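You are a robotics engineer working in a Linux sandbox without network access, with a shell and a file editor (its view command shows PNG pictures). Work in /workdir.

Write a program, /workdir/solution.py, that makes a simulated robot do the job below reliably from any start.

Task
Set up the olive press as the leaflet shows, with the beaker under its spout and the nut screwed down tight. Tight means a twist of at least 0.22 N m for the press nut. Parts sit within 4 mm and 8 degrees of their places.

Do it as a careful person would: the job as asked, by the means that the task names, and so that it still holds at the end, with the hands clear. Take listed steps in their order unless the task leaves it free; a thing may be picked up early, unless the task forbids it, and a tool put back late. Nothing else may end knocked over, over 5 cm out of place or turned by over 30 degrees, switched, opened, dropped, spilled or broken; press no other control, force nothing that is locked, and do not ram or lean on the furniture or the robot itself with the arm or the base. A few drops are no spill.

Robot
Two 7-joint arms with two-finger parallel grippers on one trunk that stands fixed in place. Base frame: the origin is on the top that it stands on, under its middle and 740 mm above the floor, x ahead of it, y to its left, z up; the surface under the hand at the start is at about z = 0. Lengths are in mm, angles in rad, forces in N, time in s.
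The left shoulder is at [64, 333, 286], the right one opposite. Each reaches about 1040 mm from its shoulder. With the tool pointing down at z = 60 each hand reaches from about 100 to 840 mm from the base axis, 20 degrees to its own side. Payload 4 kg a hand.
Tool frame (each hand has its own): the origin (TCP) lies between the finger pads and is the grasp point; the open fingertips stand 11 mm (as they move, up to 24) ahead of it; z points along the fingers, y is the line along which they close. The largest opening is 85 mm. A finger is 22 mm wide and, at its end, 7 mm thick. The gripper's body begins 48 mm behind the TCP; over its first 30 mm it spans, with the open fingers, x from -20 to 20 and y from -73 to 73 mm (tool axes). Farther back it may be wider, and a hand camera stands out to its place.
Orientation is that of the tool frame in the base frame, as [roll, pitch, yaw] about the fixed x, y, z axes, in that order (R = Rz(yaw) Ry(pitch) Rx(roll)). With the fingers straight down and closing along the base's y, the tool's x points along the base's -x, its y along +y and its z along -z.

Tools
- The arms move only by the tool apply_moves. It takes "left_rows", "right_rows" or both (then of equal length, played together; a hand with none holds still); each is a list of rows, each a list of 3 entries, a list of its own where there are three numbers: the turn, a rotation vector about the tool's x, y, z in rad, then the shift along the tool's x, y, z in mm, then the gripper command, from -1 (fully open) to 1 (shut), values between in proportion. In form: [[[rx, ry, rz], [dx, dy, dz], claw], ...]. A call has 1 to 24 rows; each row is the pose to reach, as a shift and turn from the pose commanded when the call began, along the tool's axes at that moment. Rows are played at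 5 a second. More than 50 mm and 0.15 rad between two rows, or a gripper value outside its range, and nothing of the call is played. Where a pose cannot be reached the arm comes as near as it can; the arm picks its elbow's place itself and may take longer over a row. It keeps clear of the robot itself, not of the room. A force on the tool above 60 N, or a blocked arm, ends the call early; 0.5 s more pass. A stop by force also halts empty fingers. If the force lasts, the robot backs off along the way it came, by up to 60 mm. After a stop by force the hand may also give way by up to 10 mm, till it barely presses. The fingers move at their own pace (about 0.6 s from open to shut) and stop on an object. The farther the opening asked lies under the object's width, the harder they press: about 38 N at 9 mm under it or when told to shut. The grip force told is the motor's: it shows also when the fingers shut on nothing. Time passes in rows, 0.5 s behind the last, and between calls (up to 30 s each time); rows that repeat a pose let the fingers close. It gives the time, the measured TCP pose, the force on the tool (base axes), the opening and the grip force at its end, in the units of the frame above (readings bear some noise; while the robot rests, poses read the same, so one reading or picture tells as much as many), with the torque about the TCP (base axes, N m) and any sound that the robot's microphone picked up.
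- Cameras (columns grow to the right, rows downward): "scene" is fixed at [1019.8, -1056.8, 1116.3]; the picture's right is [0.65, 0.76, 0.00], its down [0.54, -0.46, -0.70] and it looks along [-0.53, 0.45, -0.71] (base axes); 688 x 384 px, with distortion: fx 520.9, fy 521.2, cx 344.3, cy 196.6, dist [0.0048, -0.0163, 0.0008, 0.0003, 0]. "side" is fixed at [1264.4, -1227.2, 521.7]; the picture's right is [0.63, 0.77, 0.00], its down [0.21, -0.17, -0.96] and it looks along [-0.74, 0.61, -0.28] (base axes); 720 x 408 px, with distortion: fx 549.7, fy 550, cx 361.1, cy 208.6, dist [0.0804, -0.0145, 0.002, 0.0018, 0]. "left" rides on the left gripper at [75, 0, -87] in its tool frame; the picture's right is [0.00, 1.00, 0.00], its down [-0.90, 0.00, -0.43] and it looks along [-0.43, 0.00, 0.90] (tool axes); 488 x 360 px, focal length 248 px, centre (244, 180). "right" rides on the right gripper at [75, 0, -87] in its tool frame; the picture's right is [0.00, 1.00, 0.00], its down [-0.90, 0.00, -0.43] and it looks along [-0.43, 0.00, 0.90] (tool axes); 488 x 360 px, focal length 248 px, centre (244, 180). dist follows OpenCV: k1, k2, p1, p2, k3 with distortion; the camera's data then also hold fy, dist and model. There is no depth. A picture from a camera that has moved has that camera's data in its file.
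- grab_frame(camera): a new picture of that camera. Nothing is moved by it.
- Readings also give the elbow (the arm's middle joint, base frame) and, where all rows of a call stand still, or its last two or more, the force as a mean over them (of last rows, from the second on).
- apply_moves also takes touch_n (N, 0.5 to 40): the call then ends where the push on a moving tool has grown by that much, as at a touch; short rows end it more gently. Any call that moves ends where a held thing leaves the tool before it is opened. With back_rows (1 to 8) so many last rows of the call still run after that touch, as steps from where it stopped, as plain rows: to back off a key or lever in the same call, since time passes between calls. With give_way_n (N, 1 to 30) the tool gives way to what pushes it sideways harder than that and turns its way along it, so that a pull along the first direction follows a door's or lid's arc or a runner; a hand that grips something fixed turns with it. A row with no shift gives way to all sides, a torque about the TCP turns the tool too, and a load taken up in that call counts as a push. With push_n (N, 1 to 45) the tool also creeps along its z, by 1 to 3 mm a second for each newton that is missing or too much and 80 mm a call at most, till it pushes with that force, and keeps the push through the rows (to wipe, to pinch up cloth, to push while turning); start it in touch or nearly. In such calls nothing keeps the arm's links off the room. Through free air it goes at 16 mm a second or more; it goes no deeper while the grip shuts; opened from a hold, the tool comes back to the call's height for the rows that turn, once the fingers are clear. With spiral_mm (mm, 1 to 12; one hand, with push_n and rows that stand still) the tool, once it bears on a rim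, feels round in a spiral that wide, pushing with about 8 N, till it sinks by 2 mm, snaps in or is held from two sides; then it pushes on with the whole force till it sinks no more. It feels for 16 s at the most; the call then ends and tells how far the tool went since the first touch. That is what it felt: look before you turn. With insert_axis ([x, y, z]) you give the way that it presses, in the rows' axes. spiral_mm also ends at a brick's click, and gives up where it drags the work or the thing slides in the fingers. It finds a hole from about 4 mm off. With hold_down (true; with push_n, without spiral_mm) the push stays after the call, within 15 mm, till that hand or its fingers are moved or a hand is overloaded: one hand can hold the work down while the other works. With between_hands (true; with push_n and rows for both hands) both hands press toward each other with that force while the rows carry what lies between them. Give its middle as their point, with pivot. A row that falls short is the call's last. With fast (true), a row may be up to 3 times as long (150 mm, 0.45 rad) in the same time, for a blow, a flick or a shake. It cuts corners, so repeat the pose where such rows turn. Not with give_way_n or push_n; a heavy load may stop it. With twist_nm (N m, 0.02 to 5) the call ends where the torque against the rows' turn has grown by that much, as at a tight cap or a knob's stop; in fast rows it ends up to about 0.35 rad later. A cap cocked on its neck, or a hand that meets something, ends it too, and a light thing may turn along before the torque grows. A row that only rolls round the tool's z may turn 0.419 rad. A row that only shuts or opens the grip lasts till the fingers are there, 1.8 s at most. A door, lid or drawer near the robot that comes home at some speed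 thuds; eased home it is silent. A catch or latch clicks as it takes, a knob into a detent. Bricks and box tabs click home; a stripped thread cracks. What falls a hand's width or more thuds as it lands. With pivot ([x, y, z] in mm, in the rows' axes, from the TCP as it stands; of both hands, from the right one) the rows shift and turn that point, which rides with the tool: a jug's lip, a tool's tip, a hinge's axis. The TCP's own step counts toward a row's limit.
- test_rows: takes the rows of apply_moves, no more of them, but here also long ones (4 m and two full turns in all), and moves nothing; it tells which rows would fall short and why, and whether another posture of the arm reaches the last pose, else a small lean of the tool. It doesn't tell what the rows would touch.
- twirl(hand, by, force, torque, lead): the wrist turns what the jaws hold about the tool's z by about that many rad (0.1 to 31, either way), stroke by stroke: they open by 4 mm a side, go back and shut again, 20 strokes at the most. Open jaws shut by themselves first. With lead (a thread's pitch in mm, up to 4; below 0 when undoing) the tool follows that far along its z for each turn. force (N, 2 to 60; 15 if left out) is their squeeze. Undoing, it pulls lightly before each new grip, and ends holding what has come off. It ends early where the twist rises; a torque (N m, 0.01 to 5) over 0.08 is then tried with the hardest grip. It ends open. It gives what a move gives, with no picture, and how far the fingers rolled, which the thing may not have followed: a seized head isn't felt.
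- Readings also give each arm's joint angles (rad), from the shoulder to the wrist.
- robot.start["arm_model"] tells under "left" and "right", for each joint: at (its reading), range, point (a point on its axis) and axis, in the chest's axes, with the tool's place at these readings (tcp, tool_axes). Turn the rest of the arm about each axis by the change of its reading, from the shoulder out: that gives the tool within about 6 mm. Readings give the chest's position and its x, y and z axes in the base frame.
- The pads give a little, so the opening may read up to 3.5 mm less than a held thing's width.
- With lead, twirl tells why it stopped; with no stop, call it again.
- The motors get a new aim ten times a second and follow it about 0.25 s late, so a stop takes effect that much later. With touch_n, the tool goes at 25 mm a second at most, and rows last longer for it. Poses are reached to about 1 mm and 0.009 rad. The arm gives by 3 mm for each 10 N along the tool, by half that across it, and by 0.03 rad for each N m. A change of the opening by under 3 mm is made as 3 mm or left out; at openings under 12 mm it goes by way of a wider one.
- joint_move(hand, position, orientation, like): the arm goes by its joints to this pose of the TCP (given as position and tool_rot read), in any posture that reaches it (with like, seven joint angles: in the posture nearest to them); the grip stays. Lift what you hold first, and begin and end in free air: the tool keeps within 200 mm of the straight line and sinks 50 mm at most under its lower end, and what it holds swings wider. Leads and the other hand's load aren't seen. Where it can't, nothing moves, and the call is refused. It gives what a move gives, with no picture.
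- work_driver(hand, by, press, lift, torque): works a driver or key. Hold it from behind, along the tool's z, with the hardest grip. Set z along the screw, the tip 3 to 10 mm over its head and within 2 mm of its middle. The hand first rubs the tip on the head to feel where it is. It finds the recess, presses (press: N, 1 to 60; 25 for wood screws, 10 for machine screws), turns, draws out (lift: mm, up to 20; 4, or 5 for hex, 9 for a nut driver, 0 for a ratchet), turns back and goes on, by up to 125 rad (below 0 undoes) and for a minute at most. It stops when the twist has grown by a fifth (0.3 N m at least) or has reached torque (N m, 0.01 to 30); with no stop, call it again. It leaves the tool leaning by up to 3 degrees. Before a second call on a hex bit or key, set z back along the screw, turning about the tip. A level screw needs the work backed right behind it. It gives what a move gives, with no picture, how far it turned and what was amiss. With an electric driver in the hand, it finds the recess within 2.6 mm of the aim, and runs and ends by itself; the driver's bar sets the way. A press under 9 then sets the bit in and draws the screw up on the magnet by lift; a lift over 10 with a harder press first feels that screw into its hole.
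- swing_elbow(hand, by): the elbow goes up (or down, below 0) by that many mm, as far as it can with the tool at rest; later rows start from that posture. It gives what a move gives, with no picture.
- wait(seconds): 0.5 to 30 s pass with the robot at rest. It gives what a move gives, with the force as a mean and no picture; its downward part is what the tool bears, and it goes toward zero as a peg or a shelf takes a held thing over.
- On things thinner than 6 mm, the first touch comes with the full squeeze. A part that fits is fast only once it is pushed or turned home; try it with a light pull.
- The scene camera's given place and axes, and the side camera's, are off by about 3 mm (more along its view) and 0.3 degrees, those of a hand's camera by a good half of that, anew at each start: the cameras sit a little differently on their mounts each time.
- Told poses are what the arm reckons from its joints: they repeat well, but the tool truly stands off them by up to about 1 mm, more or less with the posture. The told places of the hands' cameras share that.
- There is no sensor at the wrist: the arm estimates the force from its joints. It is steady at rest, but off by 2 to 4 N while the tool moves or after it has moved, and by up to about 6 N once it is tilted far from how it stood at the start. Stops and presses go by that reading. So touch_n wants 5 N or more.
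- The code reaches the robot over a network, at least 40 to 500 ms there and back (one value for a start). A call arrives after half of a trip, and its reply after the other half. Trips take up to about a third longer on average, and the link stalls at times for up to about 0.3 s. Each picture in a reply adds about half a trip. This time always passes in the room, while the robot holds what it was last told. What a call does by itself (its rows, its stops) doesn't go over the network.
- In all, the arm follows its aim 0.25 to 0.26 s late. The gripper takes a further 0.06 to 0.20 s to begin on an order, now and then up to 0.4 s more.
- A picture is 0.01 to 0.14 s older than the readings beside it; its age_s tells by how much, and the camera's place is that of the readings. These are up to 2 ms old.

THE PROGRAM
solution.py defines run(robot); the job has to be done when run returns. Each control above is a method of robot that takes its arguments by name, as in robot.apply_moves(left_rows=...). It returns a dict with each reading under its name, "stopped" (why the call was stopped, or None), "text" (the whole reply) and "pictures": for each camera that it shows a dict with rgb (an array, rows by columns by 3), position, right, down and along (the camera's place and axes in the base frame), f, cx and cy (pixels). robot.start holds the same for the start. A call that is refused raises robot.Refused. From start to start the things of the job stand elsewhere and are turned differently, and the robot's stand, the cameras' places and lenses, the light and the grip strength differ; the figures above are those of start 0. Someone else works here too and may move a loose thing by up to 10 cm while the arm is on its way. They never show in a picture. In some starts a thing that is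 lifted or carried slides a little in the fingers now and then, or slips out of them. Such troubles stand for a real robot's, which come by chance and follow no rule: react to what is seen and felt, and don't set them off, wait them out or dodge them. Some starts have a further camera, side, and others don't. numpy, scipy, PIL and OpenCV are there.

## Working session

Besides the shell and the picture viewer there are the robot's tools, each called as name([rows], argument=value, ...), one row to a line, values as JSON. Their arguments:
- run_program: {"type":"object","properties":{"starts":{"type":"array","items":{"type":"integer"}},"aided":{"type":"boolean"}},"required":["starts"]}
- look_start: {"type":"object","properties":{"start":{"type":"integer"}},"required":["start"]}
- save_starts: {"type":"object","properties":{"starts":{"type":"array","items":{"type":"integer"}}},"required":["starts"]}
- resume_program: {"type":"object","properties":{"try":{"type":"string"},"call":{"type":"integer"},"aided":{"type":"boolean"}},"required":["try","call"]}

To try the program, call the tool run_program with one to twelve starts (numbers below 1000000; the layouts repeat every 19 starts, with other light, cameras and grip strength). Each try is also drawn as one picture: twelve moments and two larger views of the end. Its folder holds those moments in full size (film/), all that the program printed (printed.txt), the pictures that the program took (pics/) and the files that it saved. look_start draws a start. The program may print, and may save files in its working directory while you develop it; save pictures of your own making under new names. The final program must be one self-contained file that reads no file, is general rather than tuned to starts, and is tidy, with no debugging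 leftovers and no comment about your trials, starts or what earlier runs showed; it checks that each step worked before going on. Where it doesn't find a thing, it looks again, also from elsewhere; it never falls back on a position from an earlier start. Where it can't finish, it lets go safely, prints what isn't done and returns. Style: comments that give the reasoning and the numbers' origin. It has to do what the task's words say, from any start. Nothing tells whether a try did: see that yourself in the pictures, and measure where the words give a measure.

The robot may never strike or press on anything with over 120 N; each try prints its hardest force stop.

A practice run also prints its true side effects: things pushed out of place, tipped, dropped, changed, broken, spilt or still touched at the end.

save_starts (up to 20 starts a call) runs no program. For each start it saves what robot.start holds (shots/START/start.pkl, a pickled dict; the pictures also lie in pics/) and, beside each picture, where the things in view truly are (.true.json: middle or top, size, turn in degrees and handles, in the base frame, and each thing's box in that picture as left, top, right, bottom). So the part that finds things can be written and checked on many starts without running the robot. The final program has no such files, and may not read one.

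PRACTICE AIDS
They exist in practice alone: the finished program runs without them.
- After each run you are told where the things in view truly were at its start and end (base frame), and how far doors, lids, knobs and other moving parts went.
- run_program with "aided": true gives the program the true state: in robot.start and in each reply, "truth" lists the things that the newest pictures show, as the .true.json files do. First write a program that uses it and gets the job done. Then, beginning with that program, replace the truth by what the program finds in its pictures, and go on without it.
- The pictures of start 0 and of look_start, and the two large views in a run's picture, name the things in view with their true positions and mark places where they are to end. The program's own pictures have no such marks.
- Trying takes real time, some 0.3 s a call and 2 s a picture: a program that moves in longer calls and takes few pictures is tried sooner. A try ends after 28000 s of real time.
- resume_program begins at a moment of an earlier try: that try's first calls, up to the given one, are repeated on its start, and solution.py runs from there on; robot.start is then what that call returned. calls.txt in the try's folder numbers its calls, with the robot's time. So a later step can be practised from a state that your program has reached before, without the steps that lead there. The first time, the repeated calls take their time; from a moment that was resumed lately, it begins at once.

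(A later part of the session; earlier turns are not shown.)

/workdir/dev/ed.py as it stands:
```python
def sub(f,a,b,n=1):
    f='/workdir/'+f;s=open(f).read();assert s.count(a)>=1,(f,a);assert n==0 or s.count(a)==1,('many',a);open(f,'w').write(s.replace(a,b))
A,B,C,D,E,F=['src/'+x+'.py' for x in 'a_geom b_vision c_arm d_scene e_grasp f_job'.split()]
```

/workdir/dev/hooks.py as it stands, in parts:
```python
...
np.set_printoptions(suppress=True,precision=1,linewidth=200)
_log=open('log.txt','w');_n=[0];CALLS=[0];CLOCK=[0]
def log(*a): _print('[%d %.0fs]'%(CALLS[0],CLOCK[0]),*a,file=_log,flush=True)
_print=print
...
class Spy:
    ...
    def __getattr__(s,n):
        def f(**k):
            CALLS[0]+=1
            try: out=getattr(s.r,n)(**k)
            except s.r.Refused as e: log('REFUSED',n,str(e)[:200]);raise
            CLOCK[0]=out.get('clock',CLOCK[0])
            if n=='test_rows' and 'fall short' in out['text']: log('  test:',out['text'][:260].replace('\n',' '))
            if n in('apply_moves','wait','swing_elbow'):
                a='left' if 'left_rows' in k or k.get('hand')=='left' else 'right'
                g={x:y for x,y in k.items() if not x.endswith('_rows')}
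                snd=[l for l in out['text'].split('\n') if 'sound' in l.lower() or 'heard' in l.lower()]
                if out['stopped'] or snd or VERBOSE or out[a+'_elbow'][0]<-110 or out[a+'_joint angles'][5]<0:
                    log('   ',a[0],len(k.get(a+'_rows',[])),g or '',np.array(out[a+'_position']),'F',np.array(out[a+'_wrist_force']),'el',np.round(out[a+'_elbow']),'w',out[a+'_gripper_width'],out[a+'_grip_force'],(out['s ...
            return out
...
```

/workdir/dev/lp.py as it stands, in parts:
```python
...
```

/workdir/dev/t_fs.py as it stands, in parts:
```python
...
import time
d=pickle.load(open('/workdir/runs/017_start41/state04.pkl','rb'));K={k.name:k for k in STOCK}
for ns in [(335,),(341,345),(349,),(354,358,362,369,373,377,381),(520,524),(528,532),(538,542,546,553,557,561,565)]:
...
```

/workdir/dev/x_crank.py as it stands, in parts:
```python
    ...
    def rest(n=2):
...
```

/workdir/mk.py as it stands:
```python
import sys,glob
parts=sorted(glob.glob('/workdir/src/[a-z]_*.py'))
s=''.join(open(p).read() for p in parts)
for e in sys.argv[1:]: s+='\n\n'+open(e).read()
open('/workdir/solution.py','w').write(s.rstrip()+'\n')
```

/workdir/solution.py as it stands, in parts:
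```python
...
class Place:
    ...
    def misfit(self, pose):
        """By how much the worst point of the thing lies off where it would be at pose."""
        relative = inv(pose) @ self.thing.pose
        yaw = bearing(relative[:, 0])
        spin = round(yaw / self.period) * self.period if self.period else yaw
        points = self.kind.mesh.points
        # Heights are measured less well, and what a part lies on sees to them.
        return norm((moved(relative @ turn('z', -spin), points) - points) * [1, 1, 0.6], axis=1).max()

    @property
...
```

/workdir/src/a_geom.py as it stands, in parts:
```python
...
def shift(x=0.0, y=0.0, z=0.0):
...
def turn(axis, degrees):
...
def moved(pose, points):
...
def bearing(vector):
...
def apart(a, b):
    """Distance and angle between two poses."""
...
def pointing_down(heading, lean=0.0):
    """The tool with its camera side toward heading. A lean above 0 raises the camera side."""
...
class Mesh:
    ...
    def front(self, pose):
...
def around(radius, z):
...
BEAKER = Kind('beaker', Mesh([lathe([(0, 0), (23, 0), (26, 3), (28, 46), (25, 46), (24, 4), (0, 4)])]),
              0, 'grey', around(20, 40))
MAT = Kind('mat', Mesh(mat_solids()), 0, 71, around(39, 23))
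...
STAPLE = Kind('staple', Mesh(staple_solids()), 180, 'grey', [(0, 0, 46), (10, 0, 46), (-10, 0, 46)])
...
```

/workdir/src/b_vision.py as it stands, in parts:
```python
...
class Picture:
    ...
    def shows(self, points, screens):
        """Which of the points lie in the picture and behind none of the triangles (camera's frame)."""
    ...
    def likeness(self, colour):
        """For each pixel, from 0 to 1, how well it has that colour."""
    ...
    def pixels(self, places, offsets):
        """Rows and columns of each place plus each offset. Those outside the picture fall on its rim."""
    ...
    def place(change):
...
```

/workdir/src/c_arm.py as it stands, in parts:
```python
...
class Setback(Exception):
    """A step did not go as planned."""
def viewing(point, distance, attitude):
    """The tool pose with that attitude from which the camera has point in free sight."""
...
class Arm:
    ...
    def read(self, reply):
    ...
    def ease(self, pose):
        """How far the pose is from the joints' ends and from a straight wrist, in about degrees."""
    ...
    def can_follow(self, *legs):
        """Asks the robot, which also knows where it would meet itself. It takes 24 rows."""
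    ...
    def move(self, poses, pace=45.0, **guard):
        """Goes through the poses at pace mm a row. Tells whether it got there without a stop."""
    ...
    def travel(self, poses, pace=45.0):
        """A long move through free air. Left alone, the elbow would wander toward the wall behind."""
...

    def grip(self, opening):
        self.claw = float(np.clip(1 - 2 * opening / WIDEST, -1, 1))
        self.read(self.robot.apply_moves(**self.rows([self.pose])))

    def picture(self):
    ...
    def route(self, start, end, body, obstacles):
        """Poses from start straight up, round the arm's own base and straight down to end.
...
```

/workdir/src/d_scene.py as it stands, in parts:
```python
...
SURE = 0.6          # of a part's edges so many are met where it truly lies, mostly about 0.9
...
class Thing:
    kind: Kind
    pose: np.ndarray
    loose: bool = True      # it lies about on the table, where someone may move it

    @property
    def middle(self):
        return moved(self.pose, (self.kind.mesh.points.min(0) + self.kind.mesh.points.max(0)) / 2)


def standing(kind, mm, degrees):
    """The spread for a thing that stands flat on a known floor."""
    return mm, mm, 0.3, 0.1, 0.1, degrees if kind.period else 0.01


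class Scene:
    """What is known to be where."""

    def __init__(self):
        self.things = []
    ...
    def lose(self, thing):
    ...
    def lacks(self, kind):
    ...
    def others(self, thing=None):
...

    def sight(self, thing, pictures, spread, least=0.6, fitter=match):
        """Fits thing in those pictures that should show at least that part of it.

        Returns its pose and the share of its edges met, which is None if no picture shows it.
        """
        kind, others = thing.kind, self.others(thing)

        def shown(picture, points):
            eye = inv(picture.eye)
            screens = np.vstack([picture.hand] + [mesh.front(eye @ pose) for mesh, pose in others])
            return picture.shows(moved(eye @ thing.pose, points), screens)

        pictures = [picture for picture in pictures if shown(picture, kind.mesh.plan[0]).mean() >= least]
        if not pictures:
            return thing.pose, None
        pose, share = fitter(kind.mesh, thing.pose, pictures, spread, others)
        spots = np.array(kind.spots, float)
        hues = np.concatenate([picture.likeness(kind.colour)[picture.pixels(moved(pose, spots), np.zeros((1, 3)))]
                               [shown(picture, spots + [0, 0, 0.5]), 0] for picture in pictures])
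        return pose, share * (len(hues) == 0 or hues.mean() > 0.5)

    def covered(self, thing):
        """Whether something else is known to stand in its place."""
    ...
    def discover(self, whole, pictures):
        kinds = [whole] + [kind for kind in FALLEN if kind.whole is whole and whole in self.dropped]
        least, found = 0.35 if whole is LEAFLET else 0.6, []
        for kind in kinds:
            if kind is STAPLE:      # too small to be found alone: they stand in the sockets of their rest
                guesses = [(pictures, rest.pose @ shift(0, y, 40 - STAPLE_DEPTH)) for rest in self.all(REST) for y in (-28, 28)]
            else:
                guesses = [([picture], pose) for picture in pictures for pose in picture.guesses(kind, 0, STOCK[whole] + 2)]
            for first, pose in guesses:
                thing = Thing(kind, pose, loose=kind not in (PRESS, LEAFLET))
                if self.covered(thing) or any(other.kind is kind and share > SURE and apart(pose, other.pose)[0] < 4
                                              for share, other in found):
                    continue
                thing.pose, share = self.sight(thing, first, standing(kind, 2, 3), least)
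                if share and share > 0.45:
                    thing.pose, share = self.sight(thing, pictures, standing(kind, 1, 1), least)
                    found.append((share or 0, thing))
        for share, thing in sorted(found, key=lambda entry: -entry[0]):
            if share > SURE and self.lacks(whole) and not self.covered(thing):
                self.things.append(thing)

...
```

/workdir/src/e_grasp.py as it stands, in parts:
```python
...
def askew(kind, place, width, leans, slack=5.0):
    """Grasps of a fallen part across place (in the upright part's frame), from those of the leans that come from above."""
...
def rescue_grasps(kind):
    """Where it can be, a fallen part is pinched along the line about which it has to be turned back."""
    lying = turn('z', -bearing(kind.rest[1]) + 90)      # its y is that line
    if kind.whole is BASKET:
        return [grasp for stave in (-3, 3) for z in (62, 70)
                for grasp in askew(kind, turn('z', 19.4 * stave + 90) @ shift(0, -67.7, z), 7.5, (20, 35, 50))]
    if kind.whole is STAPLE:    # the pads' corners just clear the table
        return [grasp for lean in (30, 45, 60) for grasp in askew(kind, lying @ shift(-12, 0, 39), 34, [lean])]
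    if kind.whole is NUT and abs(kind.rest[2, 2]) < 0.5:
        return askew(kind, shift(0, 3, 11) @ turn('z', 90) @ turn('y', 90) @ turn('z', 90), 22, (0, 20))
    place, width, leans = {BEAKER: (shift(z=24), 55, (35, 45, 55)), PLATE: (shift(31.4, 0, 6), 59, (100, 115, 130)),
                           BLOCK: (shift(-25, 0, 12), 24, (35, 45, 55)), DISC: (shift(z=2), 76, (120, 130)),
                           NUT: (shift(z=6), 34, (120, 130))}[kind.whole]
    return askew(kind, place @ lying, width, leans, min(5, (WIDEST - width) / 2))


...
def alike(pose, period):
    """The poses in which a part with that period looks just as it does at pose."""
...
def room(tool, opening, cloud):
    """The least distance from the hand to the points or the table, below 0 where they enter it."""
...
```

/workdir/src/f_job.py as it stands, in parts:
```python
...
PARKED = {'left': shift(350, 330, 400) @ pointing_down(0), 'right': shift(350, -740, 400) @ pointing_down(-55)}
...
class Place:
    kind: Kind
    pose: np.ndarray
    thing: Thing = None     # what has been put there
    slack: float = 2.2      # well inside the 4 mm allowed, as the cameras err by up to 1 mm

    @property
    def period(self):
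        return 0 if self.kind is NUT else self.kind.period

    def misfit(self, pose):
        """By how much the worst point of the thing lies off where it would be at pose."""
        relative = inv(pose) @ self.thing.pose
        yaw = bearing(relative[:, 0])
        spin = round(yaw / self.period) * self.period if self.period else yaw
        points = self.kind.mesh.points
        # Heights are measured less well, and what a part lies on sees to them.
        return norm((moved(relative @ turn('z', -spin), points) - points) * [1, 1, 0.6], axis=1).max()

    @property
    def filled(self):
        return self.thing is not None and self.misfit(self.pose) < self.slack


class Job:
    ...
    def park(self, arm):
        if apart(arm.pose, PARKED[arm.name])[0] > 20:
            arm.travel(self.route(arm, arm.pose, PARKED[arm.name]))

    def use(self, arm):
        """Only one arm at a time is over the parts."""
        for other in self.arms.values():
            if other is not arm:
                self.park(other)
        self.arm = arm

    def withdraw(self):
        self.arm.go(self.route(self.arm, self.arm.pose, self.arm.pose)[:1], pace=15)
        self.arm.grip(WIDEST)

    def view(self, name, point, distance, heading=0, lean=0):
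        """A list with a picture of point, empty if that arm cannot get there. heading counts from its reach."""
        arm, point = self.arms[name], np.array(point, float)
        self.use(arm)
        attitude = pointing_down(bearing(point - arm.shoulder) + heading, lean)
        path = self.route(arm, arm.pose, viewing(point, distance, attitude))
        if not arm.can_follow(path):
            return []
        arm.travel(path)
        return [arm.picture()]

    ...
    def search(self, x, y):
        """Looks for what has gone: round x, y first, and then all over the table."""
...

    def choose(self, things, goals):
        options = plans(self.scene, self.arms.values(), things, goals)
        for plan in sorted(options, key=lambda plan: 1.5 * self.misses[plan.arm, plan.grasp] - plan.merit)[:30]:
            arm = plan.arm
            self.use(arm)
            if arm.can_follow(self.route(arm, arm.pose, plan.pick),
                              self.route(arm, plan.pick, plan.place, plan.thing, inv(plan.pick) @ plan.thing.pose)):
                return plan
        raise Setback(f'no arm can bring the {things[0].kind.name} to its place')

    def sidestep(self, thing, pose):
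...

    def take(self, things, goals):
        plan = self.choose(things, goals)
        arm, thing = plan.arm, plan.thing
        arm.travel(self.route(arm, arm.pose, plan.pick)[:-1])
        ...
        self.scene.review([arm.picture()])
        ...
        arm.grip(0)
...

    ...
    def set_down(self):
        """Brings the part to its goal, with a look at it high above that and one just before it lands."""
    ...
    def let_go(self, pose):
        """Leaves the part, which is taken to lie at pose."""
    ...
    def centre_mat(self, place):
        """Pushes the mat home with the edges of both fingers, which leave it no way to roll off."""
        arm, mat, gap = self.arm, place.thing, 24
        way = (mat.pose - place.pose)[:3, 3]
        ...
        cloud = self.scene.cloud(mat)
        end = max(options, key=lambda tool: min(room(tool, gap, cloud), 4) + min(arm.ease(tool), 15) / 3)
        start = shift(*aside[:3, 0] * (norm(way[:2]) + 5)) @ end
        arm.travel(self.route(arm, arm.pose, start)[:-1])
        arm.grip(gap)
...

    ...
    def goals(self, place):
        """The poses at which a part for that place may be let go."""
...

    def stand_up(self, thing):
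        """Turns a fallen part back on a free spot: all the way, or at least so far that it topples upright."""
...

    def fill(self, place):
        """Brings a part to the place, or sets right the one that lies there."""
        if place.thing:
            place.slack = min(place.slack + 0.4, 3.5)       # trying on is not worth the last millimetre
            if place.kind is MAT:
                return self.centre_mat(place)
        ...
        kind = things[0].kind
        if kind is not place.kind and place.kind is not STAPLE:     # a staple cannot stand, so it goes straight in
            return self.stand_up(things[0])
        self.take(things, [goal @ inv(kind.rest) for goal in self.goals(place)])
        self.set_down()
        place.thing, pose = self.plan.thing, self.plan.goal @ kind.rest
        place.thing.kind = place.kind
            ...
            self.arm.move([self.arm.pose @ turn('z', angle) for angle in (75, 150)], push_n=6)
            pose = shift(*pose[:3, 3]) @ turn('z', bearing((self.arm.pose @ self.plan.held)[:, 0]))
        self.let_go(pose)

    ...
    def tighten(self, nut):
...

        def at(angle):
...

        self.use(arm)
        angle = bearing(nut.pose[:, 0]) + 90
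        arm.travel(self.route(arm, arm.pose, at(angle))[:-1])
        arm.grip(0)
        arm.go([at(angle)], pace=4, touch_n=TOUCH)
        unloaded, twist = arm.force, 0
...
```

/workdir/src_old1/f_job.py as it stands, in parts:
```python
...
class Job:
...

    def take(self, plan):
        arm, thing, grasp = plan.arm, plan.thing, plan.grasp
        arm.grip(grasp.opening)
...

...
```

```bash
cd /workdir; cp -r src src_old2; export OMP_NUM_THREADS=1; PYTHONPATH=$PYTHONPATH:dev python3 - <<'E'
from ed import *
sub(A,"0, 'grey', around(20, 40))","0, 'grey', around(26.5, 46))")
# colour only counts when a thing is first found
sub(D,'''        pose, share = fitter(kind.mesh, thing.pose, pictures, spread, others)
        spots = np.array(kind.spots, float)
        hues = np.concatenate([picture.likeness(kind.colour)[picture.pixels(moved(pose, spots), np.zeros((1, 3)))]
                               [shown(picture, spots + [0, 0, 0.5]), 0] for picture in pictures])
        return pose, share * (len(hues) == 0 or hues.mean() > 0.5)
''','''        return fitter(thing.kind.mesh, thing.pose, pictures, spread, self.others(thing)) if pictures else (thing.pose, None)

    def coloured(self, thing, pictures):
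        """Whether it has its colour wherever that shows."""
        spots = np.array(thing.kind.spots, float)
        hues = np.concatenate([picture.likeness(thing.kind.colour)[picture.pixels(moved(thing.pose, spots), np.zeros((1, 3)))]
                               [self.shown(thing, spots + [0, 0, 0.5], picture), 0] for picture in pictures])
        return len(hues) == 0 or hues.mean() > 0.5
''')
sub(D,'''        kind, others = thing.kind, self.others(thing)

        def shown(picture, points):
            eye = inv(picture.eye)
            screens = np.vstack([picture.hand] + [mesh.front(eye @ pose) for mesh, pose in others])
            return picture.shows(moved(eye @ thing.pose, points), screens)

        pictures = [picture for picture in pictures if shown(picture, kind.mesh.plan[0]).mean() >= least]
        if not pictures:
            return thing.pose, None
''','''        pictures = [picture for picture in pictures if self.shown(thing, thing.kind.mesh.plan[0], picture).mean() >= least]
''')
sub(D,'''    def sight(self,''','''    def shown(self, thing, points, picture):
        """Which of these points of thing are in the picture and behind nothing else."""
        eye = inv(picture.eye)
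        screens = np.vstack([picture.hand] + [mesh.front(eye @ pose) for mesh, pose in self.others(thing)])
        return picture.shows(moved(eye @ thing.pose, points), screens)

    def sight(self,''')
sub(D,"if share and share > 0.45:","if share and share > 0.45 and self.coloured(thing, first):")
sub(D,"if share > SURE and self.lacks(whole) and not self.covered(thing):","if share > SURE and self.lacks(whole) and not self.covered(thing) and self.coloured(thing, pictures):")
# rescue grasps
sub(E,"lying = turn('z', -bearing(kind.rest[1]) + 90)      # its y is that line","lying = turn('z', bearing(kind.rest[1]) - 90)       # its y is that line")
sub(E,"return [grasp for lean in (30, 45, 60) for grasp in askew(kind, lying @ shift(-12, 0, 39), 34, [lean])]","return askew(kind, lying @ shift(-12.5, 0, 38), 34, (30, 45, 60))")
# winding
sub(C,'''    def grip(self, opening):''','''    @property
    def wound(self):
        """An upright upper arm can spin by half a turn unnoticed, which leaves the first joint no travel."""
        return abs(self.joints[2]) > np.pi / 2

    def unwind(self, pose):
        """Goes to pose by the joints, with the elbow up and no twist in the arm."""
        self.move([shift(z=max(0, pose[2, 3] - self.pose[2, 3])) @ self.pose])
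        told = inv(self.offset) @ pose
        like = [float(self.sense * np.radians(bearing(pose[:3, 3] - self.shoulder))), 0.45, 0, 0.95, 0, 1.7, 0]
        self.read(self.robot.joint_move(hand=self.name, position=told[:3, 3].tolist(), like=like,
                                        orientation=Rotation.from_matrix(told[:3, :3]).as_euler('xyz').tolist()))

    def grip(self, opening):''')
sub(F,'''        if apart(arm.pose, PARKED[arm.name])[0] > 20:
            arm.travel(self.route(arm, arm.pose, PARKED[arm.name]))
''','''        if arm.wound:
            arm.unwind(PARKED[arm.name])
        elif apart(arm.pose, PARKED[arm.name])[0] > 20:
            arm.travel(self.route(arm, arm.pose, PARKED[arm.name]))
''')
sub(F,'''        self.arm = arm

''','''        self.arm = arm

    def reaches(self, arm, end, *onward):
        """Sets that arm to work, and tells whether it can get to end and along the legs after that."""
        self.use(arm)
        if arm.can_follow(self.route(arm, arm.pose, end), *onward):
            return True
        if not arm.wound:
            return False
        self.park(arm)
        return arm.can_follow(self.route(arm, arm.pose, end), *onward)

''')
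sub(F,'''        self.use(arm)
        attitude = pointing_down(bearing(point - arm.shoulder) + heading, lean)
        path = self.route(arm, arm.pose, viewing(point, distance, attitude))
        if not arm.can_follow(path):
            return []
        arm.travel(path)
''','''        pose = viewing(point, distance, pointing_down(bearing(point - arm.shoulder) + heading, lean))
        if not self.reaches(arm, pose):
            return []
        arm.travel(self.route(arm, arm.pose, pose))
''')
sub(F,'''            arm = plan.arm
            self.use(arm)
            if arm.can_follow(self.route(arm, arm.pose, plan.pick),
                              self.route(arm, plan.pick, plan.place, plan.thing, inv(plan.pick) @ plan.thing.pose)):
                return plan
        raise Setback(f'no arm can bring the {things[0].kind.name} to its place')
''','''            carry = self.route(plan.arm, plan.pick, plan.place, plan.thing, inv(plan.pick) @ plan.thing.pose)
            if self.reaches(plan.arm, plan.pick, carry):
                return plan
        return None
''')
sub(F,'''    def choose(self, things, goals):
''','''    def choose(self, things, goals):
        """The best plan that an arm can follow, if there is one."""
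''')
sub(F,'''    def take(self, things, goals):
        plan = self.choose(things, goals)
''','''    def take(self, plan):
''')
sub(F,"arm, mat, gap = self.arm, place.thing, 24","mat, gap = place.thing, 24")
sub(F,'''        end = max(options, key=lambda tool: min(room(tool, gap, cloud), 4) + min(arm.ease(tool), 15) / 3)
        start = shift(*aside[:3, 0] * (norm(way[:2]) + 5)) @ end
''','''
        def merit(option):
            arm, tool = option
            return min(room(tool, gap, cloud), 4) + min(arm.ease(tool), 15) / 3 + (arm is self.arm)

        for arm, end in sorted(itertools.product(self.arms.values(), options), key=merit, reverse=True):
            start = shift(*aside[:3, 0] * (norm(way[:2]) + 5)) @ end
            if self.reaches(arm, start, [end]):
                break
        else:
            raise Setback('no arm can push the mat home')
''')
s=open('/workdir/'+F).read()
a=s.index("    def stand_up(");b=s.index("    def fill(")
s=s[:a]+'''    def relocate(self, thing):
        """Moves an awkward part to a free spot, turned upright, or at least so far that it topples upright."""
        kind, cloud = thing.kind, self.scene.cloud(thing)[::6, :2]
        spots = np.mgrid[240:440:20, -720:160:20].reshape(2, -1).T
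        halfway = (thing.pose + self.press)[:2, 3] / 2      # there either arm can get at it
        spot = spots[np.argmax(np.minimum(cdist(spots, cloud).min(1), 110) - norm(spots - halfway, axis=1) / 12)]
        tipped = np.degrees(np.arccos(kind.rest[2, 2]))
        for angle in np.arange(tipped, 0.58 * tipped - 1, -12):
            pose = turn('y', -angle) @ shift(*-kind.mesh.points.mean(0))
            pose = shift(z=-moved(pose, kind.mesh.points)[:, 2].min()) @ pose
            plan = self.choose([thing], [goal @ pose for goal in alike(shift(*spot), 30)])
            if plan:
                break
        else:
            raise Setback(f'no arm can move the {kind.name}')
        self.take(plan)
        self.set_down()
        self.let_go(plan.goal)
        self.scene.lose(thing)
        self.search(*spot)

'''+s[b:]
open('/workdir/'+F,'w').write(s)
sub(F,'''        if kind is not place.kind and place.kind is not STAPLE:     # a staple cannot stand, so it goes straight in
            return self.stand_up(things[0])
        self.take(things, [goal @ inv(kind.rest) for goal in self.goals(place)])
''','''        direct = kind is place.kind or place.kind is STAPLE     # a staple cannot stand, so it goes straight in
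        plan = direct and self.choose(things, [goal @ inv(kind.rest) for goal in self.goals(place)])
        if not plan:
            return self.relocate(things[0])
        self.take(plan)
''')
sub(F,"place.thing, pose = self.plan.thing, self.plan.goal @ kind.rest","place.thing, pose = plan.thing, plan.goal @ kind.rest")
sub(F,"(self.arm.pose @ self.plan.held)","(self.arm.pose @ plan.held)")
sub(F,'''    slack: float = 2.2      # well inside the 4 mm allowed, as the cameras err by up to 1 mm
''','''    tries: int = 0          # how often that has been set right

    @property
    def slack(self):
        """Well inside the 4 mm allowed, as the cameras err by up to 1 mm, but not worth trying on for.

        A staple leans in its lugs as it likes, which puts its head up to 3 mm further off.
        """
        return 4.5 if self.kind is STAPLE else min(2.2 + 0.4 * self.tries, 3.5)
''')
sub(F,"            place.slack = min(place.slack + 0.4, 3.5)       # trying on is not worth the last millimetre\n","            place.tries += 1\n")
sub(F,'''        self.use(arm)
        angle = bearing(nut.pose[:, 0]) + 90
''','''        angle = bearing(nut.pose[:, 0]) + 90
        if not self.reaches(arm, at(angle), [at(angle - step) for step in range(30, 720, 30)]):
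            raise Setback('the arm cannot go round the spindle')
''')
# hooks: joints
sub('dev/hooks.py',"            if n in('apply_moves','wait','swing_elbow'):\n                a='left' if 'left_rows' in k or k.get('hand')=='left' else 'right'\n",
"            if n in('apply_moves','wait','swing_elbow','joint_move'):\n                a='left' if 'left_rows' in k or k.get('hand')=='left' else 'right'\n                _print(CALLS[0],n[:5],a[0],np.round(out[a+'_position']).astype(int),np.round(np.degrees(out[a+'_joint angles'])).astype(int),np.round(out[a+'_elbow']).astype(int),file=_jl,flush=True)\n                if n=='joint_move': log('UNWIND',a,out['text'][:100].replace('\\n',' '))\n")
sub('dev/hooks.py',"_log=open('log.txt','w');","_log=open('log.txt','w');_jl=open('joints.txt','w');")
E
python3 mk.py; PYTHONPATH=$PYTHONPATH:dev python3 dev/t_fs.py
```

```text
(335,) [(True, array([ 289.8, -516.2,   37.1]), 12, np.float64(0.83)), (False, array([ 203.9, -608.1,    3.7]), 22, np.float64(0.69))] 1.6s
(341, 345) [(True, array([ 287. , -517.5,   37.1]), 12, np.float64(0.93)), (False, array([ 205.5, -608.6,    3.7]), 24, np.float64(0.85))] 4.8s
(349,) [(False, array([ 205.2, -607.2,    3.7]), 25, np.float64(0.95)), (True, array([ 285.4, -518. ,   37.1]), 12, np.float64(0.85))] 2.6s
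(354, 358, 362, 369, 373, 377, 381) [(True, array([ 286.4, -517.5,   37. ]), 13, np.float64(0.88)), (False, array([ 206.8, -607.5,    3.8]), 25, np.float64(0.87))] 15.8s
(520, 524) [(False, array([131.4,  14.5,   3.7]), 143, np.float64(0.86))] 3.6s
(528, 532) [(False, array([132.2,  14.1,   3.8]), 142, np.float64(0.83)), (False, array([ 206.7, -610. ,    3.7]), 26, np.float64(0.76))] 4.6s
(538, 542, 546, 553, 557, 561, 565) [(False, array([132.8,  12.6,   3.8]), 145, np.float64(0.94)), (False, array([ 206.6, -607.7,    3.8]), 24, np.float64(0.88))] 15.4s
beaker 6 [(-52, 6), (-42, 7), (-32, 7), (52, 7), (42, 7), (32, 7)]
basket half 16 [(-44, 7), (-33, 7), (44, 7), (33, 7), (-44, 7), (-33, 7), (44, 7), (33, 7), (44, 7), (33, 7), (-44, 7), (-33, 7), (44, 7), (33, 7), (-44, 7), (-33, 7)]
basket half 16 [(44, 7), (33, 7), (-44, 2), (-33, 7), (44, 7), (33, 7), (-44, 2), (-33, 7), (-44, 2), (-33, 7), (44, 7), (33, 7), (-44, 2), (-33, 7), (44, 7), (33, 7)]
staple 6 [(-60, -20), (-45, 2), (-30, 2), (60, 2), (45, 2), (30, 2)]
half plate 8 [(69, 7), (-61, -15), (-46, 7), (-31, 7), (61, 7), (46, 7), (31, 7), (-69, -33)]
half plate 8 [(69, 7), (-61, -15), (-46, 7), (-31, 7), (61, 7), (46, 7), (31, 7), (-69, -33)]
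block 6 [(-55, 7), (-45, 7), (-35, 7), (55, 7), (45, 7), (35, 7)]
thrust disc 8 [(60, 3), (50, 3), (-60, -25), (-50, -3), (60, 3), (50, 3), (-60, -25), (-50, -3)]
nut 8 [(60, 2), (50, 1), (-60, -21), (-50, 1), (60, 2), (50, 1), (-60, -21), (-50, 1)]
nut 8 [(9, 7), (-11, 7), (9, 7), (29, 6), (-9, 7), (-29, 6), (-9, 7), (11, 7)]
nut 8 [(-9, 7), (-29, 6), (-9, 7), (11, 7), (9, 7), (-11, 7), (9, 7), (29, 6)]
```

```bash
cd /workdir; export OMP_NUM_THREADS=1; PYTHONPATH=$PYTHONPATH:dev python3 - <<'E'
from ed import *
sub(F,'''        """Well inside the 4 mm allowed, as the cameras err by up to 1 mm, but not worth trying on for.

        A staple leans in its lugs as it likes, which puts its head up to 3 mm further off.
        """
        return 4.5 if self.kind is STAPLE else min(2.2 + 0.4 * self.tries, 3.5)
''','''        """Well inside the 4 mm allowed, as the cameras err by up to 1 mm, but not worth many tries."""
        return min(2.2 + 0.4 * self.tries, 3.5)
''')
sub(F,'''        # Heights are measured less well, and what a part lies on sees to them.
        return norm((moved(relative @ turn('z', -spin), points) - points) * [1, 1, 0.6], axis=1).max()
''','''        # Heights are measured less well, and what a part lies on sees to them. With a staple it is the
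        # other way round: the lugs see to its place, and its head may lean as far as they let it.
        weights = [0.5, 0.5, 0.7] if self.kind is STAPLE else [1, 1, 0.6]
        return norm((moved(relative @ turn('z', -spin), points) - points) * weights, axis=1).max()
''')
E
python3 mk.py dev/hooks.py; python3 -m pyflakes solution.py 2>&1 | head
(for i in $(seq 1 20); do sleep 60; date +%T; top -bn1 | sed -n '3,4p;8,12p'; done > /tmp/load.txt 2>&1 &)
```

```text
python3.13: No module named pyflakes
```

run_program(starts=[49,50,51,52,53,54])

```text
start 49: the program ran to its end; ended at 485 s after 298 calls; force stops 0; side effects: none; picture: runs/019_start49/film.png
truly, at the start (base frame, mm): oil beaker middle [174.0, -669.0, 23.0], turned 93.0 degrees; filled press mat middle [424.0, -497.0, 12.0], turned 102.0 degrees; filled press mat middle [415.0, -683.0, 12.0], turned 82.0 degrees; basket half middle [194.0, -521.0, 40.0], turned 98.0 degrees; basket staple middle [302.0, -555.0, 37.0], turned 100.0 degrees; half plate middle [450.0, -114.0, 16.0], turned 79.0 degrees; basket half middle [166.0, -60.0, 40.0], turned 59.0 degrees; basket staple middle [292.0, -500.0, 37.0], turned 100.0 degrees; half plate middle [441.0, 32.0, 16.0], turned 98.0 degrees; press block middle [325.0, -141.0, 12.0], turned 108.0 degrees; press block middle [311.0, -74.0, 12.0], turned 87.0 degrees; press block middle [317.0, -28.0, 12.0], turned 88.0 degrees; press block middle [332.0, 21.0, 12.0], turned 92.0 degrees; thrust disc middle [288.0, -718.0, 9.0], turned 81.0 degrees; press nut middle [301.0, 140.0, 11.0], turned 172.0 degrees; staple rest middle [297.0, -527.0, 20.0], turned 100.0 degrees
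truly, at the end (base frame, mm): oil beaker middle [373.0, -300.0, 39.0], turned 63.0 degrees; filled press mat middle [398.0, -544.0, 12.0], turned 103.0 degrees; filled press mat middle [235.0, -298.0, 87.0], turned 124.0 degrees; basket half middle [194.0, -521.0, 40.0], turned 98.0 degrees; basket staple middle [302.0, -555.0, 37.0], turned 100.0 degrees; half plate middle [450.0, -114.0, 16.0], turned 79.0 degrees; basket half middle [166.0, -60.0, 40.0], turned 59.0 degrees; basket staple middle [292.0, -500.0, 37.0], turned 100.0 degrees; half plate middle [441.0, 32.0, 16.0], turned 98.0 degrees; press block middle [325.0, -141.0, 12.0], turned 108.0 degrees; press block middle [311.0, -74.0, 12.0], turned 87.0 degrees; press block middle [317.0, -28.0, 12.0], turned 88.0 degrees; press block middle [332.0, 21.0, 12.0], turned 92.0 degrees; thrust disc middle [288.0, -718.0, 9.0], turned 81.0 degrees; press nut middle [301.0, 140.0, 11.0], turned 172.0 degrees; staple rest middle [297.0, -527.0, 20.0], turned 100.0 degrees
Setback: the left arm did not arrive (stopped in row 18 (left hand): the force on the tool changed by as much as was asked; the commanded pose now lies on the row's line, as far along as the tool got).
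Setback: no arm can push the mat home.
Setback: no arm can push the mat home.
Setback: no arm can push the mat home.
Setback: no arm can push the mat home.
Setback: no arm can push the mat home.
Setback: no arm can push the mat home.
Stopped: the mat could not be brought to its place. Not done: lower mat, upper mat, basket, staples, half plates, lower blocks, upper blocks, thrust disc, nut, tightening.

start 50: the program ran to its end; ended at 447 s after 304 calls; force stops 0; side effects: none; picture: runs/019_start50/film.png
truly, at the start (base frame, mm): oil beaker middle [203.0, -708.0, 23.0], turned 108.0 degrees; filled press mat middle [416.0, -511.0, 12.0], turned 89.0 degrees; filled press mat middle [425.0, -663.0, 12.0], turned 99.0 degrees; basket half middle [200.0, -525.0, 40.0], turned 87.0 degrees; basket staple middle [302.0, -537.0, 37.0], turned 98.0 degrees; half plate middle [442.0, -105.0, 16.0], turned 85.0 degrees; basket half middle [168.0, -35.0, 40.0], turned 113.0 degrees; basket staple middle [295.0, -481.0, 37.0], turned 98.0 degrees; half plate middle [464.0, 88.0, 16.0], turned 86.0 degrees; press block middle [318.0, -139.0, 12.0], turned 93.0 degrees; press block middle [300.0, -76.0, 12.0], turned 82.0 degrees; press block middle [327.0, -8.0, 12.0], turned 89.0 degrees; press block middle [314.0, 42.0, 12.0], turned 96.0 degrees; thrust disc middle [295.0, -719.0, 9.0], turned 92.0 degrees; press nut middle [231.0, 132.0, 11.0], turned -178.0 degrees; staple rest middle [299.0, -509.0, 20.0], turned 98.0 degrees
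truly, at the end (base frame, mm): oil beaker middle [374.0, -301.0, 39.0], turned -45.0 degrees; filled press mat middle [237.0, -298.0, 87.0], turned 134.0 degrees; filled press mat middle [425.0, -663.0, 12.0], turned 99.0 degrees; basket half middle [200.0, -525.0, 40.0], turned 87.0 degrees; basket staple middle [302.0, -537.0, 37.0], turned 98.0 degrees; half plate middle [442.0, -105.0, 16.0], turned 85.0 degrees; basket half middle [168.0, -35.0, 40.0], turned 113.0 degrees; basket staple middle [295.0, -481.0, 37.0], turned 98.0 degrees; half plate middle [464.0, 88.0, 16.0], turned 86.0 degrees; press block middle [318.0, -139.0, 12.0], turned 93.0 degrees; press block middle [300.0, -76.0, 12.0], turned 82.0 degrees; press block middle [327.0, -8.0, 12.0], turned 89.0 degrees; press block middle [314.0, 42.0, 12.0], turned 96.0 degrees; thrust disc middle [295.0, -719.0, 9.0], turned 92.0 degrees; press nut middle [231.0, 132.0, 11.0], turned -178.0 degrees; leaflet middle [34.0, -723.0, 133.0], turned 88.0 degrees
Setback: no arm can push the mat home.
Setback: no arm can push the mat home.
Setback: no arm can push the mat home.
Setback: no arm can push the mat home.
Setback: no arm can push the mat home.
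Setback: no arm can push the mat home.
Setback: no arm can push the mat home.
Stopped: the mat could not be brought to its place. Not done: lower mat, upper mat, basket, staples, half plates, lower blocks, upper blocks, thrust disc, nut, tightening.

start 51: the program ran to its end; ended at 459 s after 295 calls; force stops 0; side effects: none; picture: runs/019_start51/film.png
truly, at the start (base frame, mm): oil beaker middle [191.0, -696.0, 23.0], turned 101.0 degrees; filled press mat middle [415.0, -522.0, 12.0], turned 80.0 degrees; filled press mat middle [429.0, -687.0, 12.0], turned 100.0 degrees; basket half middle [207.0, -549.0, 40.0], turned 84.0 degrees; basket staple middle [306.0, -552.0, 37.0], turned 96.0 degrees; half plate middle [457.0, -96.0, 16.0], turned 99.0 degrees; basket half middle [200.0, -40.0, 40.0], turned 92.0 degrees; basket staple middle [300.0, -496.0, 37.0], turned 96.0 degrees; half plate middle [461.0, 95.0, 16.0], turned 79.0 degrees; press block middle [303.0, -156.0, 12.0], turned 78.0 degrees; press block middle [304.0, -73.0, 12.0], turned 94.0 degrees; press block middle [347.0, -25.0, 12.0], turned 83.0 degrees; press block middle [359.0, 24.0, 12.0], turned 84.0 degrees; thrust disc middle [289.0, -712.0, 9.0], turned 93.0 degrees; press nut middle [270.0, 128.0, 11.0], turned -151.0 degrees; staple rest middle [303.0, -524.0, 20.0], turned 96.0 degrees
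truly, at the end (base frame, mm): oil beaker middle [373.0, -300.0, 39.0], turned -94.0 degrees; filled press mat middle [416.0, -521.0, 12.0], turned 81.0 degrees; filled press mat middle [236.0, -298.0, 87.0], turned 94.0 degrees; basket half middle [208.0, -502.0, 40.0], turned 82.0 degrees; basket staple middle [306.0, -552.0, 37.0], turned 96.0 degrees; half plate middle [457.0, -96.0, 16.0], turned 99.0 degrees; basket half middle [200.0, -40.0, 40.0], turned 92.0 degrees; basket staple middle [300.0, -496.0, 37.0], turned 96.0 degrees; half plate middle [461.0, 95.0, 16.0], turned 79.0 degrees; press block middle [303.0, -156.0, 12.0], turned 78.0 degrees; press block middle [304.0, -73.0, 12.0], turned 94.0 degrees; press block middle [347.0, -25.0, 12.0], turned 83.0 degrees; press block middle [359.0, 24.0, 12.0], turned 84.0 degrees; thrust disc middle [289.0, -712.0, 9.0], turned 93.0 degrees; press nut middle [270.0, 128.0, 11.0], turned -151.0 degrees; staple rest middle [303.0, -524.0, 20.0], turned 96.0 degrees
Setback: the right arm did not arrive (stopped in row 5 (right hand): the held thing left the tool; the commanded pose is now the measured one).
Setback: the right arm did not arrive (stopped in row 7 (right hand): the held thing left the tool; the commanded pose is now the measured one).
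Setback: no arm can push the mat home.
Setback: no arm can push the mat home.
Setback: no arm can push the mat home.
Setback: no arm can push the mat home.
Setback: no arm can push the mat home.
Stopped: the mat could not be brought to its place. Not done: lower mat, upper mat, basket, staples, half plates, lower blocks, upper blocks, thrust disc, nut, tightening.

start 52: the program ran to its end; ended at 395 s after 301 calls; force stops 0; side effects: none; picture: runs/019_start52/film.png
truly, at the start (base frame, mm): oil beaker middle [194.0, -686.0, 23.0], turned 88.0 degrees; filled press mat middle [395.0, -480.0, 12.0], turned 90.0 degrees; filled press mat middle [421.0, -628.0, 12.0], turned 80.0 degrees; basket half middle [186.0, -526.0, 40.0], turned 89.0 degrees; basket staple middle [278.0, -511.0, 37.0], turned 78.0 degrees; half plate middle [451.0, -97.0, 16.0], turned 87.0 degrees; basket half middle [142.0, -53.0, 40.0], turned 73.0 degrees; basket staple middle [290.0, -456.0, 37.0], turned 78.0 degrees; half plate middle [459.0, 78.0, 16.0], turned 77.0 degrees; press block middle [300.0, -122.0, 12.0], turned 84.0 degrees; press block middle [349.0, -74.0, 12.0], turned 90.0 degrees; press block middle [279.0, -9.0, 12.0], turned 86.0 degrees; press block middle [330.0, 81.0, 12.0], turned 98.0 degrees; thrust disc middle [289.0, -724.0, 9.0], turned 105.0 degrees; press nut middle [167.0, 119.0, 11.0], turned -159.0 degrees; staple rest middle [284.0, -483.0, 20.0], turned 78.0 degrees
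truly, at the end (base frame, mm): oil beaker middle [374.0, -300.0, 39.0], turned 58.0 degrees; filled press mat middle [237.0, -299.0, 87.0], turned 120.0 degrees; filled press mat middle [421.0, -628.0, 12.0], turned 80.0 degrees; basket half middle [186.0, -526.0, 40.0], turned 89.0 degrees; basket staple middle [278.0, -511.0, 37.0], turned 78.0 degrees; half plate middle [451.0, -97.0, 16.0], turned 87.0 degrees; basket half middle [142.0, -53.0, 40.0], turned 73.0 degrees; basket staple middle [290.0, -456.0, 37.0], turned 78.0 degrees; half plate middle [459.0, 78.0, 16.0], turned 77.0 degrees; press block middle [300.0, -122.0, 12.0], turned 84.0 degrees; press block middle [349.0, -74.0, 12.0], turned 90.0 degrees; press block middle [279.0, -9.0, 12.0], turned 86.0 degrees; press block middle [330.0, 81.0, 12.0], turned 98.0 degrees; thrust disc middle [289.0, -724.0, 9.0], turned 105.0 degrees; press nut middle [167.0, 119.0, 11.0], turned -159.0 degrees
Setback: no arm can push the mat home.
Setback: no arm can push the mat home.
Setback: no arm can push the mat home.
Setback: no arm can push the mat home.
Setback: no arm can push the mat home.
Setback: no arm can push the mat home.
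Setback: no arm can push the mat home.
Stopped: the mat could not be brought to its place. Not done: lower mat, upper mat, basket, staples, half plates, lower blocks, upper blocks, thrust disc, nut, tightening.

start 53: the program ran to its end; ended at 648 s after 318 calls; force stops 0; side effects: bp half0 is still touched; picture: runs/019_start53/film.png
truly, at the start (base frame, mm): oil beaker middle [207.0, -715.0, 23.0], turned 86.0 degrees; filled press mat middle [407.0, -479.0, 12.0], turned 89.0 degrees; filled press mat middle [426.0, -648.0, 12.0], turned 103.0 degrees; basket half middle [173.0, -522.0, 40.0], turned 71.0 degrees; basket staple middle [285.0, -550.0, 37.0], turned 90.0 degrees; half plate middle [446.0, -116.0, 16.0], turned 86.0 degrees; basket half middle [162.0, -79.0, 40.0], turned 60.0 degrees; basket staple middle [285.0, -494.0, 37.0], turned 90.0 degrees; half plate middle [420.0, 58.0, 16.0], turned 101.0 degrees; press block middle [301.0, -152.0, 12.0], turned 79.0 degrees; press block middle [318.0, -80.0, 12.0], turned 99.0 degrees; press block middle [299.0, -20.0, 12.0], turned 90.0 degrees; press block middle [294.0, 84.0, 12.0], turned 91.0 degrees; thrust disc middle [301.0, -645.0, 9.0], turned 89.0 degrees; press nut middle [168.0, 134.0, 11.0], turned 150.0 degrees
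truly, at the end (base frame, mm): oil beaker middle [374.0, -300.0, 39.0], turned 26.0 degrees; filled press mat middle [246.0, -298.0, 87.0], turned 72.0 degrees; filled press mat middle [246.0, -302.0, 110.0], turned 120.0 degrees; basket half middle [373.0, -558.0, 140.0], turned 13.0 degrees; basket staple middle [285.0, -550.0, 37.0], turned 90.0 degrees; half plate middle [446.0, -116.0, 16.0], turned 86.0 degrees; basket half middle [207.0, -299.0, 115.0], turned 91.0 degrees; basket staple middle [285.0, -494.0, 37.0], turned 90.0 degrees; half plate middle [420.0, 58.0, 16.0], turned 101.0 degrees; press block middle [301.0, -152.0, 12.0], turned 79.0 degrees; press block middle [318.0, -80.0, 12.0], turned 99.0 degrees; press block middle [299.0, -20.0, 12.0], turned 90.0 degrees; press block middle [294.0, 84.0, 12.0], turned 91.0 degrees; thrust disc middle [301.0, -645.0, 9.0], turned 89.0 degrees; press nut middle [168.0, 134.0, 11.0], turned 150.0 degrees; staple rest middle [285.0, -522.0, 20.0], turned 90.0 degrees
Setback: the right arm did not arrive (stopped in row 18 (right hand): the force on the tool changed by as much as was asked; the commanded pose now lies on the row's line, as far along as the tool got).
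Setback: the basket half does not sit in the fingers as it should.
Setback: the basket half catches on something.
Stopped: the right arm did not arrive (None). Not done: basket, staples, half plates, lower blocks, upper blocks, thrust disc, nut, tightening.
The arms are not parked: the right arm did not arrive (None).

start 54: the program ran to its end; ended at 434 s after 288 calls; force stops 0; side effects: none; picture: runs/019_start54/film.png
truly, at the start (base frame, mm): oil beaker middle [176.0, -724.0, 23.0], turned 92.0 degrees; filled press mat middle [425.0, -510.0, 12.0], turned 105.0 degrees; filled press mat middle [422.0, -683.0, 12.0], turned 118.0 degrees; basket half middle [201.0, -539.0, 40.0], turned 73.0 degrees; basket staple middle [310.0, -504.0, 37.0], turned 96.0 degrees; half plate middle [423.0, -104.0, 16.0], turned 93.0 degrees; basket half middle [134.0, -74.0, 40.0], turned 69.0 degrees; basket staple middle [304.0, -448.0, 37.0], turned 96.0 degrees; half plate middle [434.0, 43.0, 16.0], turned 100.0 degrees; press block middle [299.0, -144.0, 12.0], turned 106.0 degrees; press block middle [308.0, -91.0, 12.0], turned 91.0 degrees; press block middle [292.0, -10.0, 12.0], turned 86.0 degrees; press block middle [320.0, 38.0, 12.0], turned 97.0 degrees; thrust disc middle [282.0, -696.0, 9.0], turned 94.0 degrees; press nut middle [274.0, 106.0, 11.0], turned 171.0 degrees; staple rest middle [307.0, -476.0, 20.0], turned 96.0 degrees
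truly, at the end (base frame, mm): oil beaker middle [375.0, -300.0, 39.0], turned 92.0 degrees; filled press mat middle [425.0, -510.0, 12.0], turned 105.0 degrees; filled press mat middle [237.0, -298.0, 87.0], turned 163.0 degrees; basket half middle [201.0, -539.0, 40.0], turned 73.0 degrees; basket staple middle [310.0, -504.0, 37.0], turned 96.0 degrees; half plate middle [423.0, -104.0, 16.0], turned 93.0 degrees; basket half middle [134.0, -74.0, 40.0], turned 69.0 degrees; basket staple middle [304.0, -448.0, 37.0], turned 96.0 degrees; half plate middle [434.0, 43.0, 16.0], turned 100.0 degrees; press block middle [299.0, -144.0, 12.0], turned 106.0 degrees; press block middle [308.0, -91.0, 12.0], turned 91.0 degrees; press block middle [292.0, -10.0, 12.0], turned 86.0 degrees; press block middle [320.0, 38.0, 12.0], turned 97.0 degrees; thrust disc middle [282.0, -696.0, 9.0], turned 94.0 degrees; press nut middle [274.0, 106.0, 11.0], turned 171.0 degrees
Setback: no arm can push the mat home.
Setback: no arm can push the mat home.
Setback: no arm can push the mat home.
Setback: no arm can push the mat home.
Setback: no arm can push the mat home.
Setback: no arm can push the mat home.
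Setback: no arm can push the mat home.
Stopped: the mat could not be brought to its place. Not done: lower mat, upper mat, basket, staples, half plates, lower blocks, upper blocks, thrust disc, nut, tightening.
```

```bash
cd /workdir; for r in runs/019_*; do ls -l --time-style=+%H:%M:%S $r/*.pkl | awk '{print $6}' | sort | sed -n '1p;$p' | tr '\n' ' '; echo $r; done; sed -n 1,24p /tmp/load.txt | cut -c1-100; grep -h "test:\|plan mat" runs/019_start50/log.txt | head -12 | cut -c1-260
```

```text
05:10:04 05:18:25 runs/019_start49
05:10:04 05:17:59 runs/019_start50
05:10:04 05:17:44 runs/019_start51
05:10:16 05:17:39 runs/019_start52
05:10:18 05:20:56 runs/019_start53
05:10:04 05:17:30 runs/019_start54
05:10:14
%Cpu(s): 39.1 us, 10.9 sy,  0.0 ni, 39.1 id,  2.2 wa,  0.0 hi,  2.2 si,  6.5 st 
MiB Mem :   3984.7 total,   3287.9 free,    624.7 used,    295.2 buff/cache     
 5076 agent     20   0  360316  78908  42720 R  92.8   1.9   0:00.52 python3.13
    1 root      10 -10   71984  18488   9952 S   0.0   0.5   0:55.92 process_a+
    2 root      20   0       0      0      0 S   0.0   0.0   0:00.01 kthreadd
    3 root      20   0       0      0      0 S   0.0   0.0   0:00.00 pool_work+
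    4 root       0 -20       0      0      0 I   0.0   0.0   0:00.00 kworker/R+
05:11:14
%Cpu(s):  2.3 us,  2.3 sy,  0.0 ni, 90.7 id,  0.0 wa,  0.0 hi,  0.0 si,  4.7 st 
MiB Mem :   3984.7 total,   3038.9 free,    861.3 used,    307.7 buff/cache     
  442 root      20   0   22908  17216   5556 S   4.7   0.4   2:01.97 python3.13
 4840 root      20   0       0      0      0 I   4.7   0.0   0:01.59 kdamond.0
 5088 agent     20   0  427812 120908  51148 S   4.7   3.0   0:04.66 python3.13
    1 root      10 -10   73528  19952   9952 S   0.0   0.5   0:56.88 process_a+
    2 root      20   0       0      0      0 S   0.0   0.0   0:00.01 kthreadd
05:12:15
%Cpu(s): 95.1 us,  4.9 sy,  0.0 ni,  0.0 id,  0.0 wa,  0.0 hi,  0.0 si,  0.0 st 
MiB Mem :   3984.7 total,   2245.2 free,   1665.4 used,    297.8 buff/cache     
 5044 agent     20   0  657180 275764  50972 R  38.6   6.8   0:19.23 python3.13
 5056 agent     20   0  663288 281864  50980 R  33.8   6.9   0:18.81 python3.13
 5062 agent     20   0  652840 271524  51020 R  33.8   6.7   0:19.99 python3.13
 5068 agent     20   0  640588 259420  51236 R  33.8   6.4   0:17.65 python3.13
 5076 agent     20   0  659320 278148  51212 R  33.8   6.8   0:16.58 python3.13
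[116 220s] plan mat right at [ 416.4 -511.6    0.1] lean -45 room 20.0/4.9 ease 38/27
[144 278s]   test: left hand would fall short: row 12, 13 (row 12: the arm would meet the other arm; short by 128.0 mm and 0.105 rad; no clear posture reaches the last pose from here; it does with the tool turned by [-0.262, 0.035, 0.0] rad about the base axes
[145 278s]   test: right hand would fall short: row 12, 13 (row 12: joint 4 at its end (1 is at the shoulder); short by 79.0 mm and 0.14 rad; no clear posture reaches the last pose from here; it does with the tool turned by [-0.157, 0.209, 0.0] rad about the b
[146 278s]   test: left hand would fall short: row 12, 13 (row 12: the arm would meet the other arm; short by 173.0 mm and 0.122 rad; no clear posture reaches the last pose from here; it does with the tool turned by [-0.506, 0.07, -0.14] rad about the base axe
[147 278s]   test: left hand would fall short: row 12, 13 (row 12: the arm would meet the other arm; short by 120.0 mm and 0.0 rad; no clear posture reaches the last pose from here; it does with the tool turned by [-0.244, 0.035, -0.07] rad about the base axes
[148 278s]   test: left hand would fall short: row 12, 13 (row 12: the arm would meet the other arm; short by 165.0 mm and 0.017 rad; no clear posture reaches the last pose from here; it does with the tool turned by [-0.262, 0.401, -0.192] rad about the base a
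[149 278s]   test: right hand would fall short: row 12, 13 (row 12: the arm would meet the robot's body; short by 148.0 mm and 0.209 rad; no clear posture reaches the last pose from here; it does with the tool turned by [-0.314, 0.419, -0.105] rad about the ba
[150 278s]   test: right hand would fall short: row 12, 13 (row 12: the arm would meet the robot's body; short by 167.0 mm and 0.0 rad; no clear posture reaches the last pose from here; it does with the tool turned by [-0.314, 0.419, -0.105] rad about the base
[151 278s]   test: right hand would fall short: row 9, 10, 11, 12, 13 (row 9: joint 6, 7 at its end (1 is at the shoulder); short by 23.0 mm and 0.332 rad; no clear posture reaches the last pose from here)
[177 321s]   test: left hand would fall short: row 12, 13 (row 12: the arm would meet the other arm; short by 84.0 mm and 0.07 rad; no clear posture reaches the last pose from here; it does with the tool turned by [-0.244, 0.07, 0.0] rad about the base axes)
[178 321s]   test: left hand would fall short: row 12, 13 (row 12: the arm would meet the other arm; short by 120.0 mm and 0.07 rad; no clear posture reaches the last pose from here; it does with the tool turned by [-0.244, 0.07, -0.07] rad about the base axes
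[179 321s]   test: left hand would fall short: row 12, 13 (row 12: the arm would meet the other arm; short by 66.0 mm and 0.0 rad; no clear posture reaches the last pose from here; it does with the tool turned by [-0.244, 0.07, -0.07] rad about the base axes)
```

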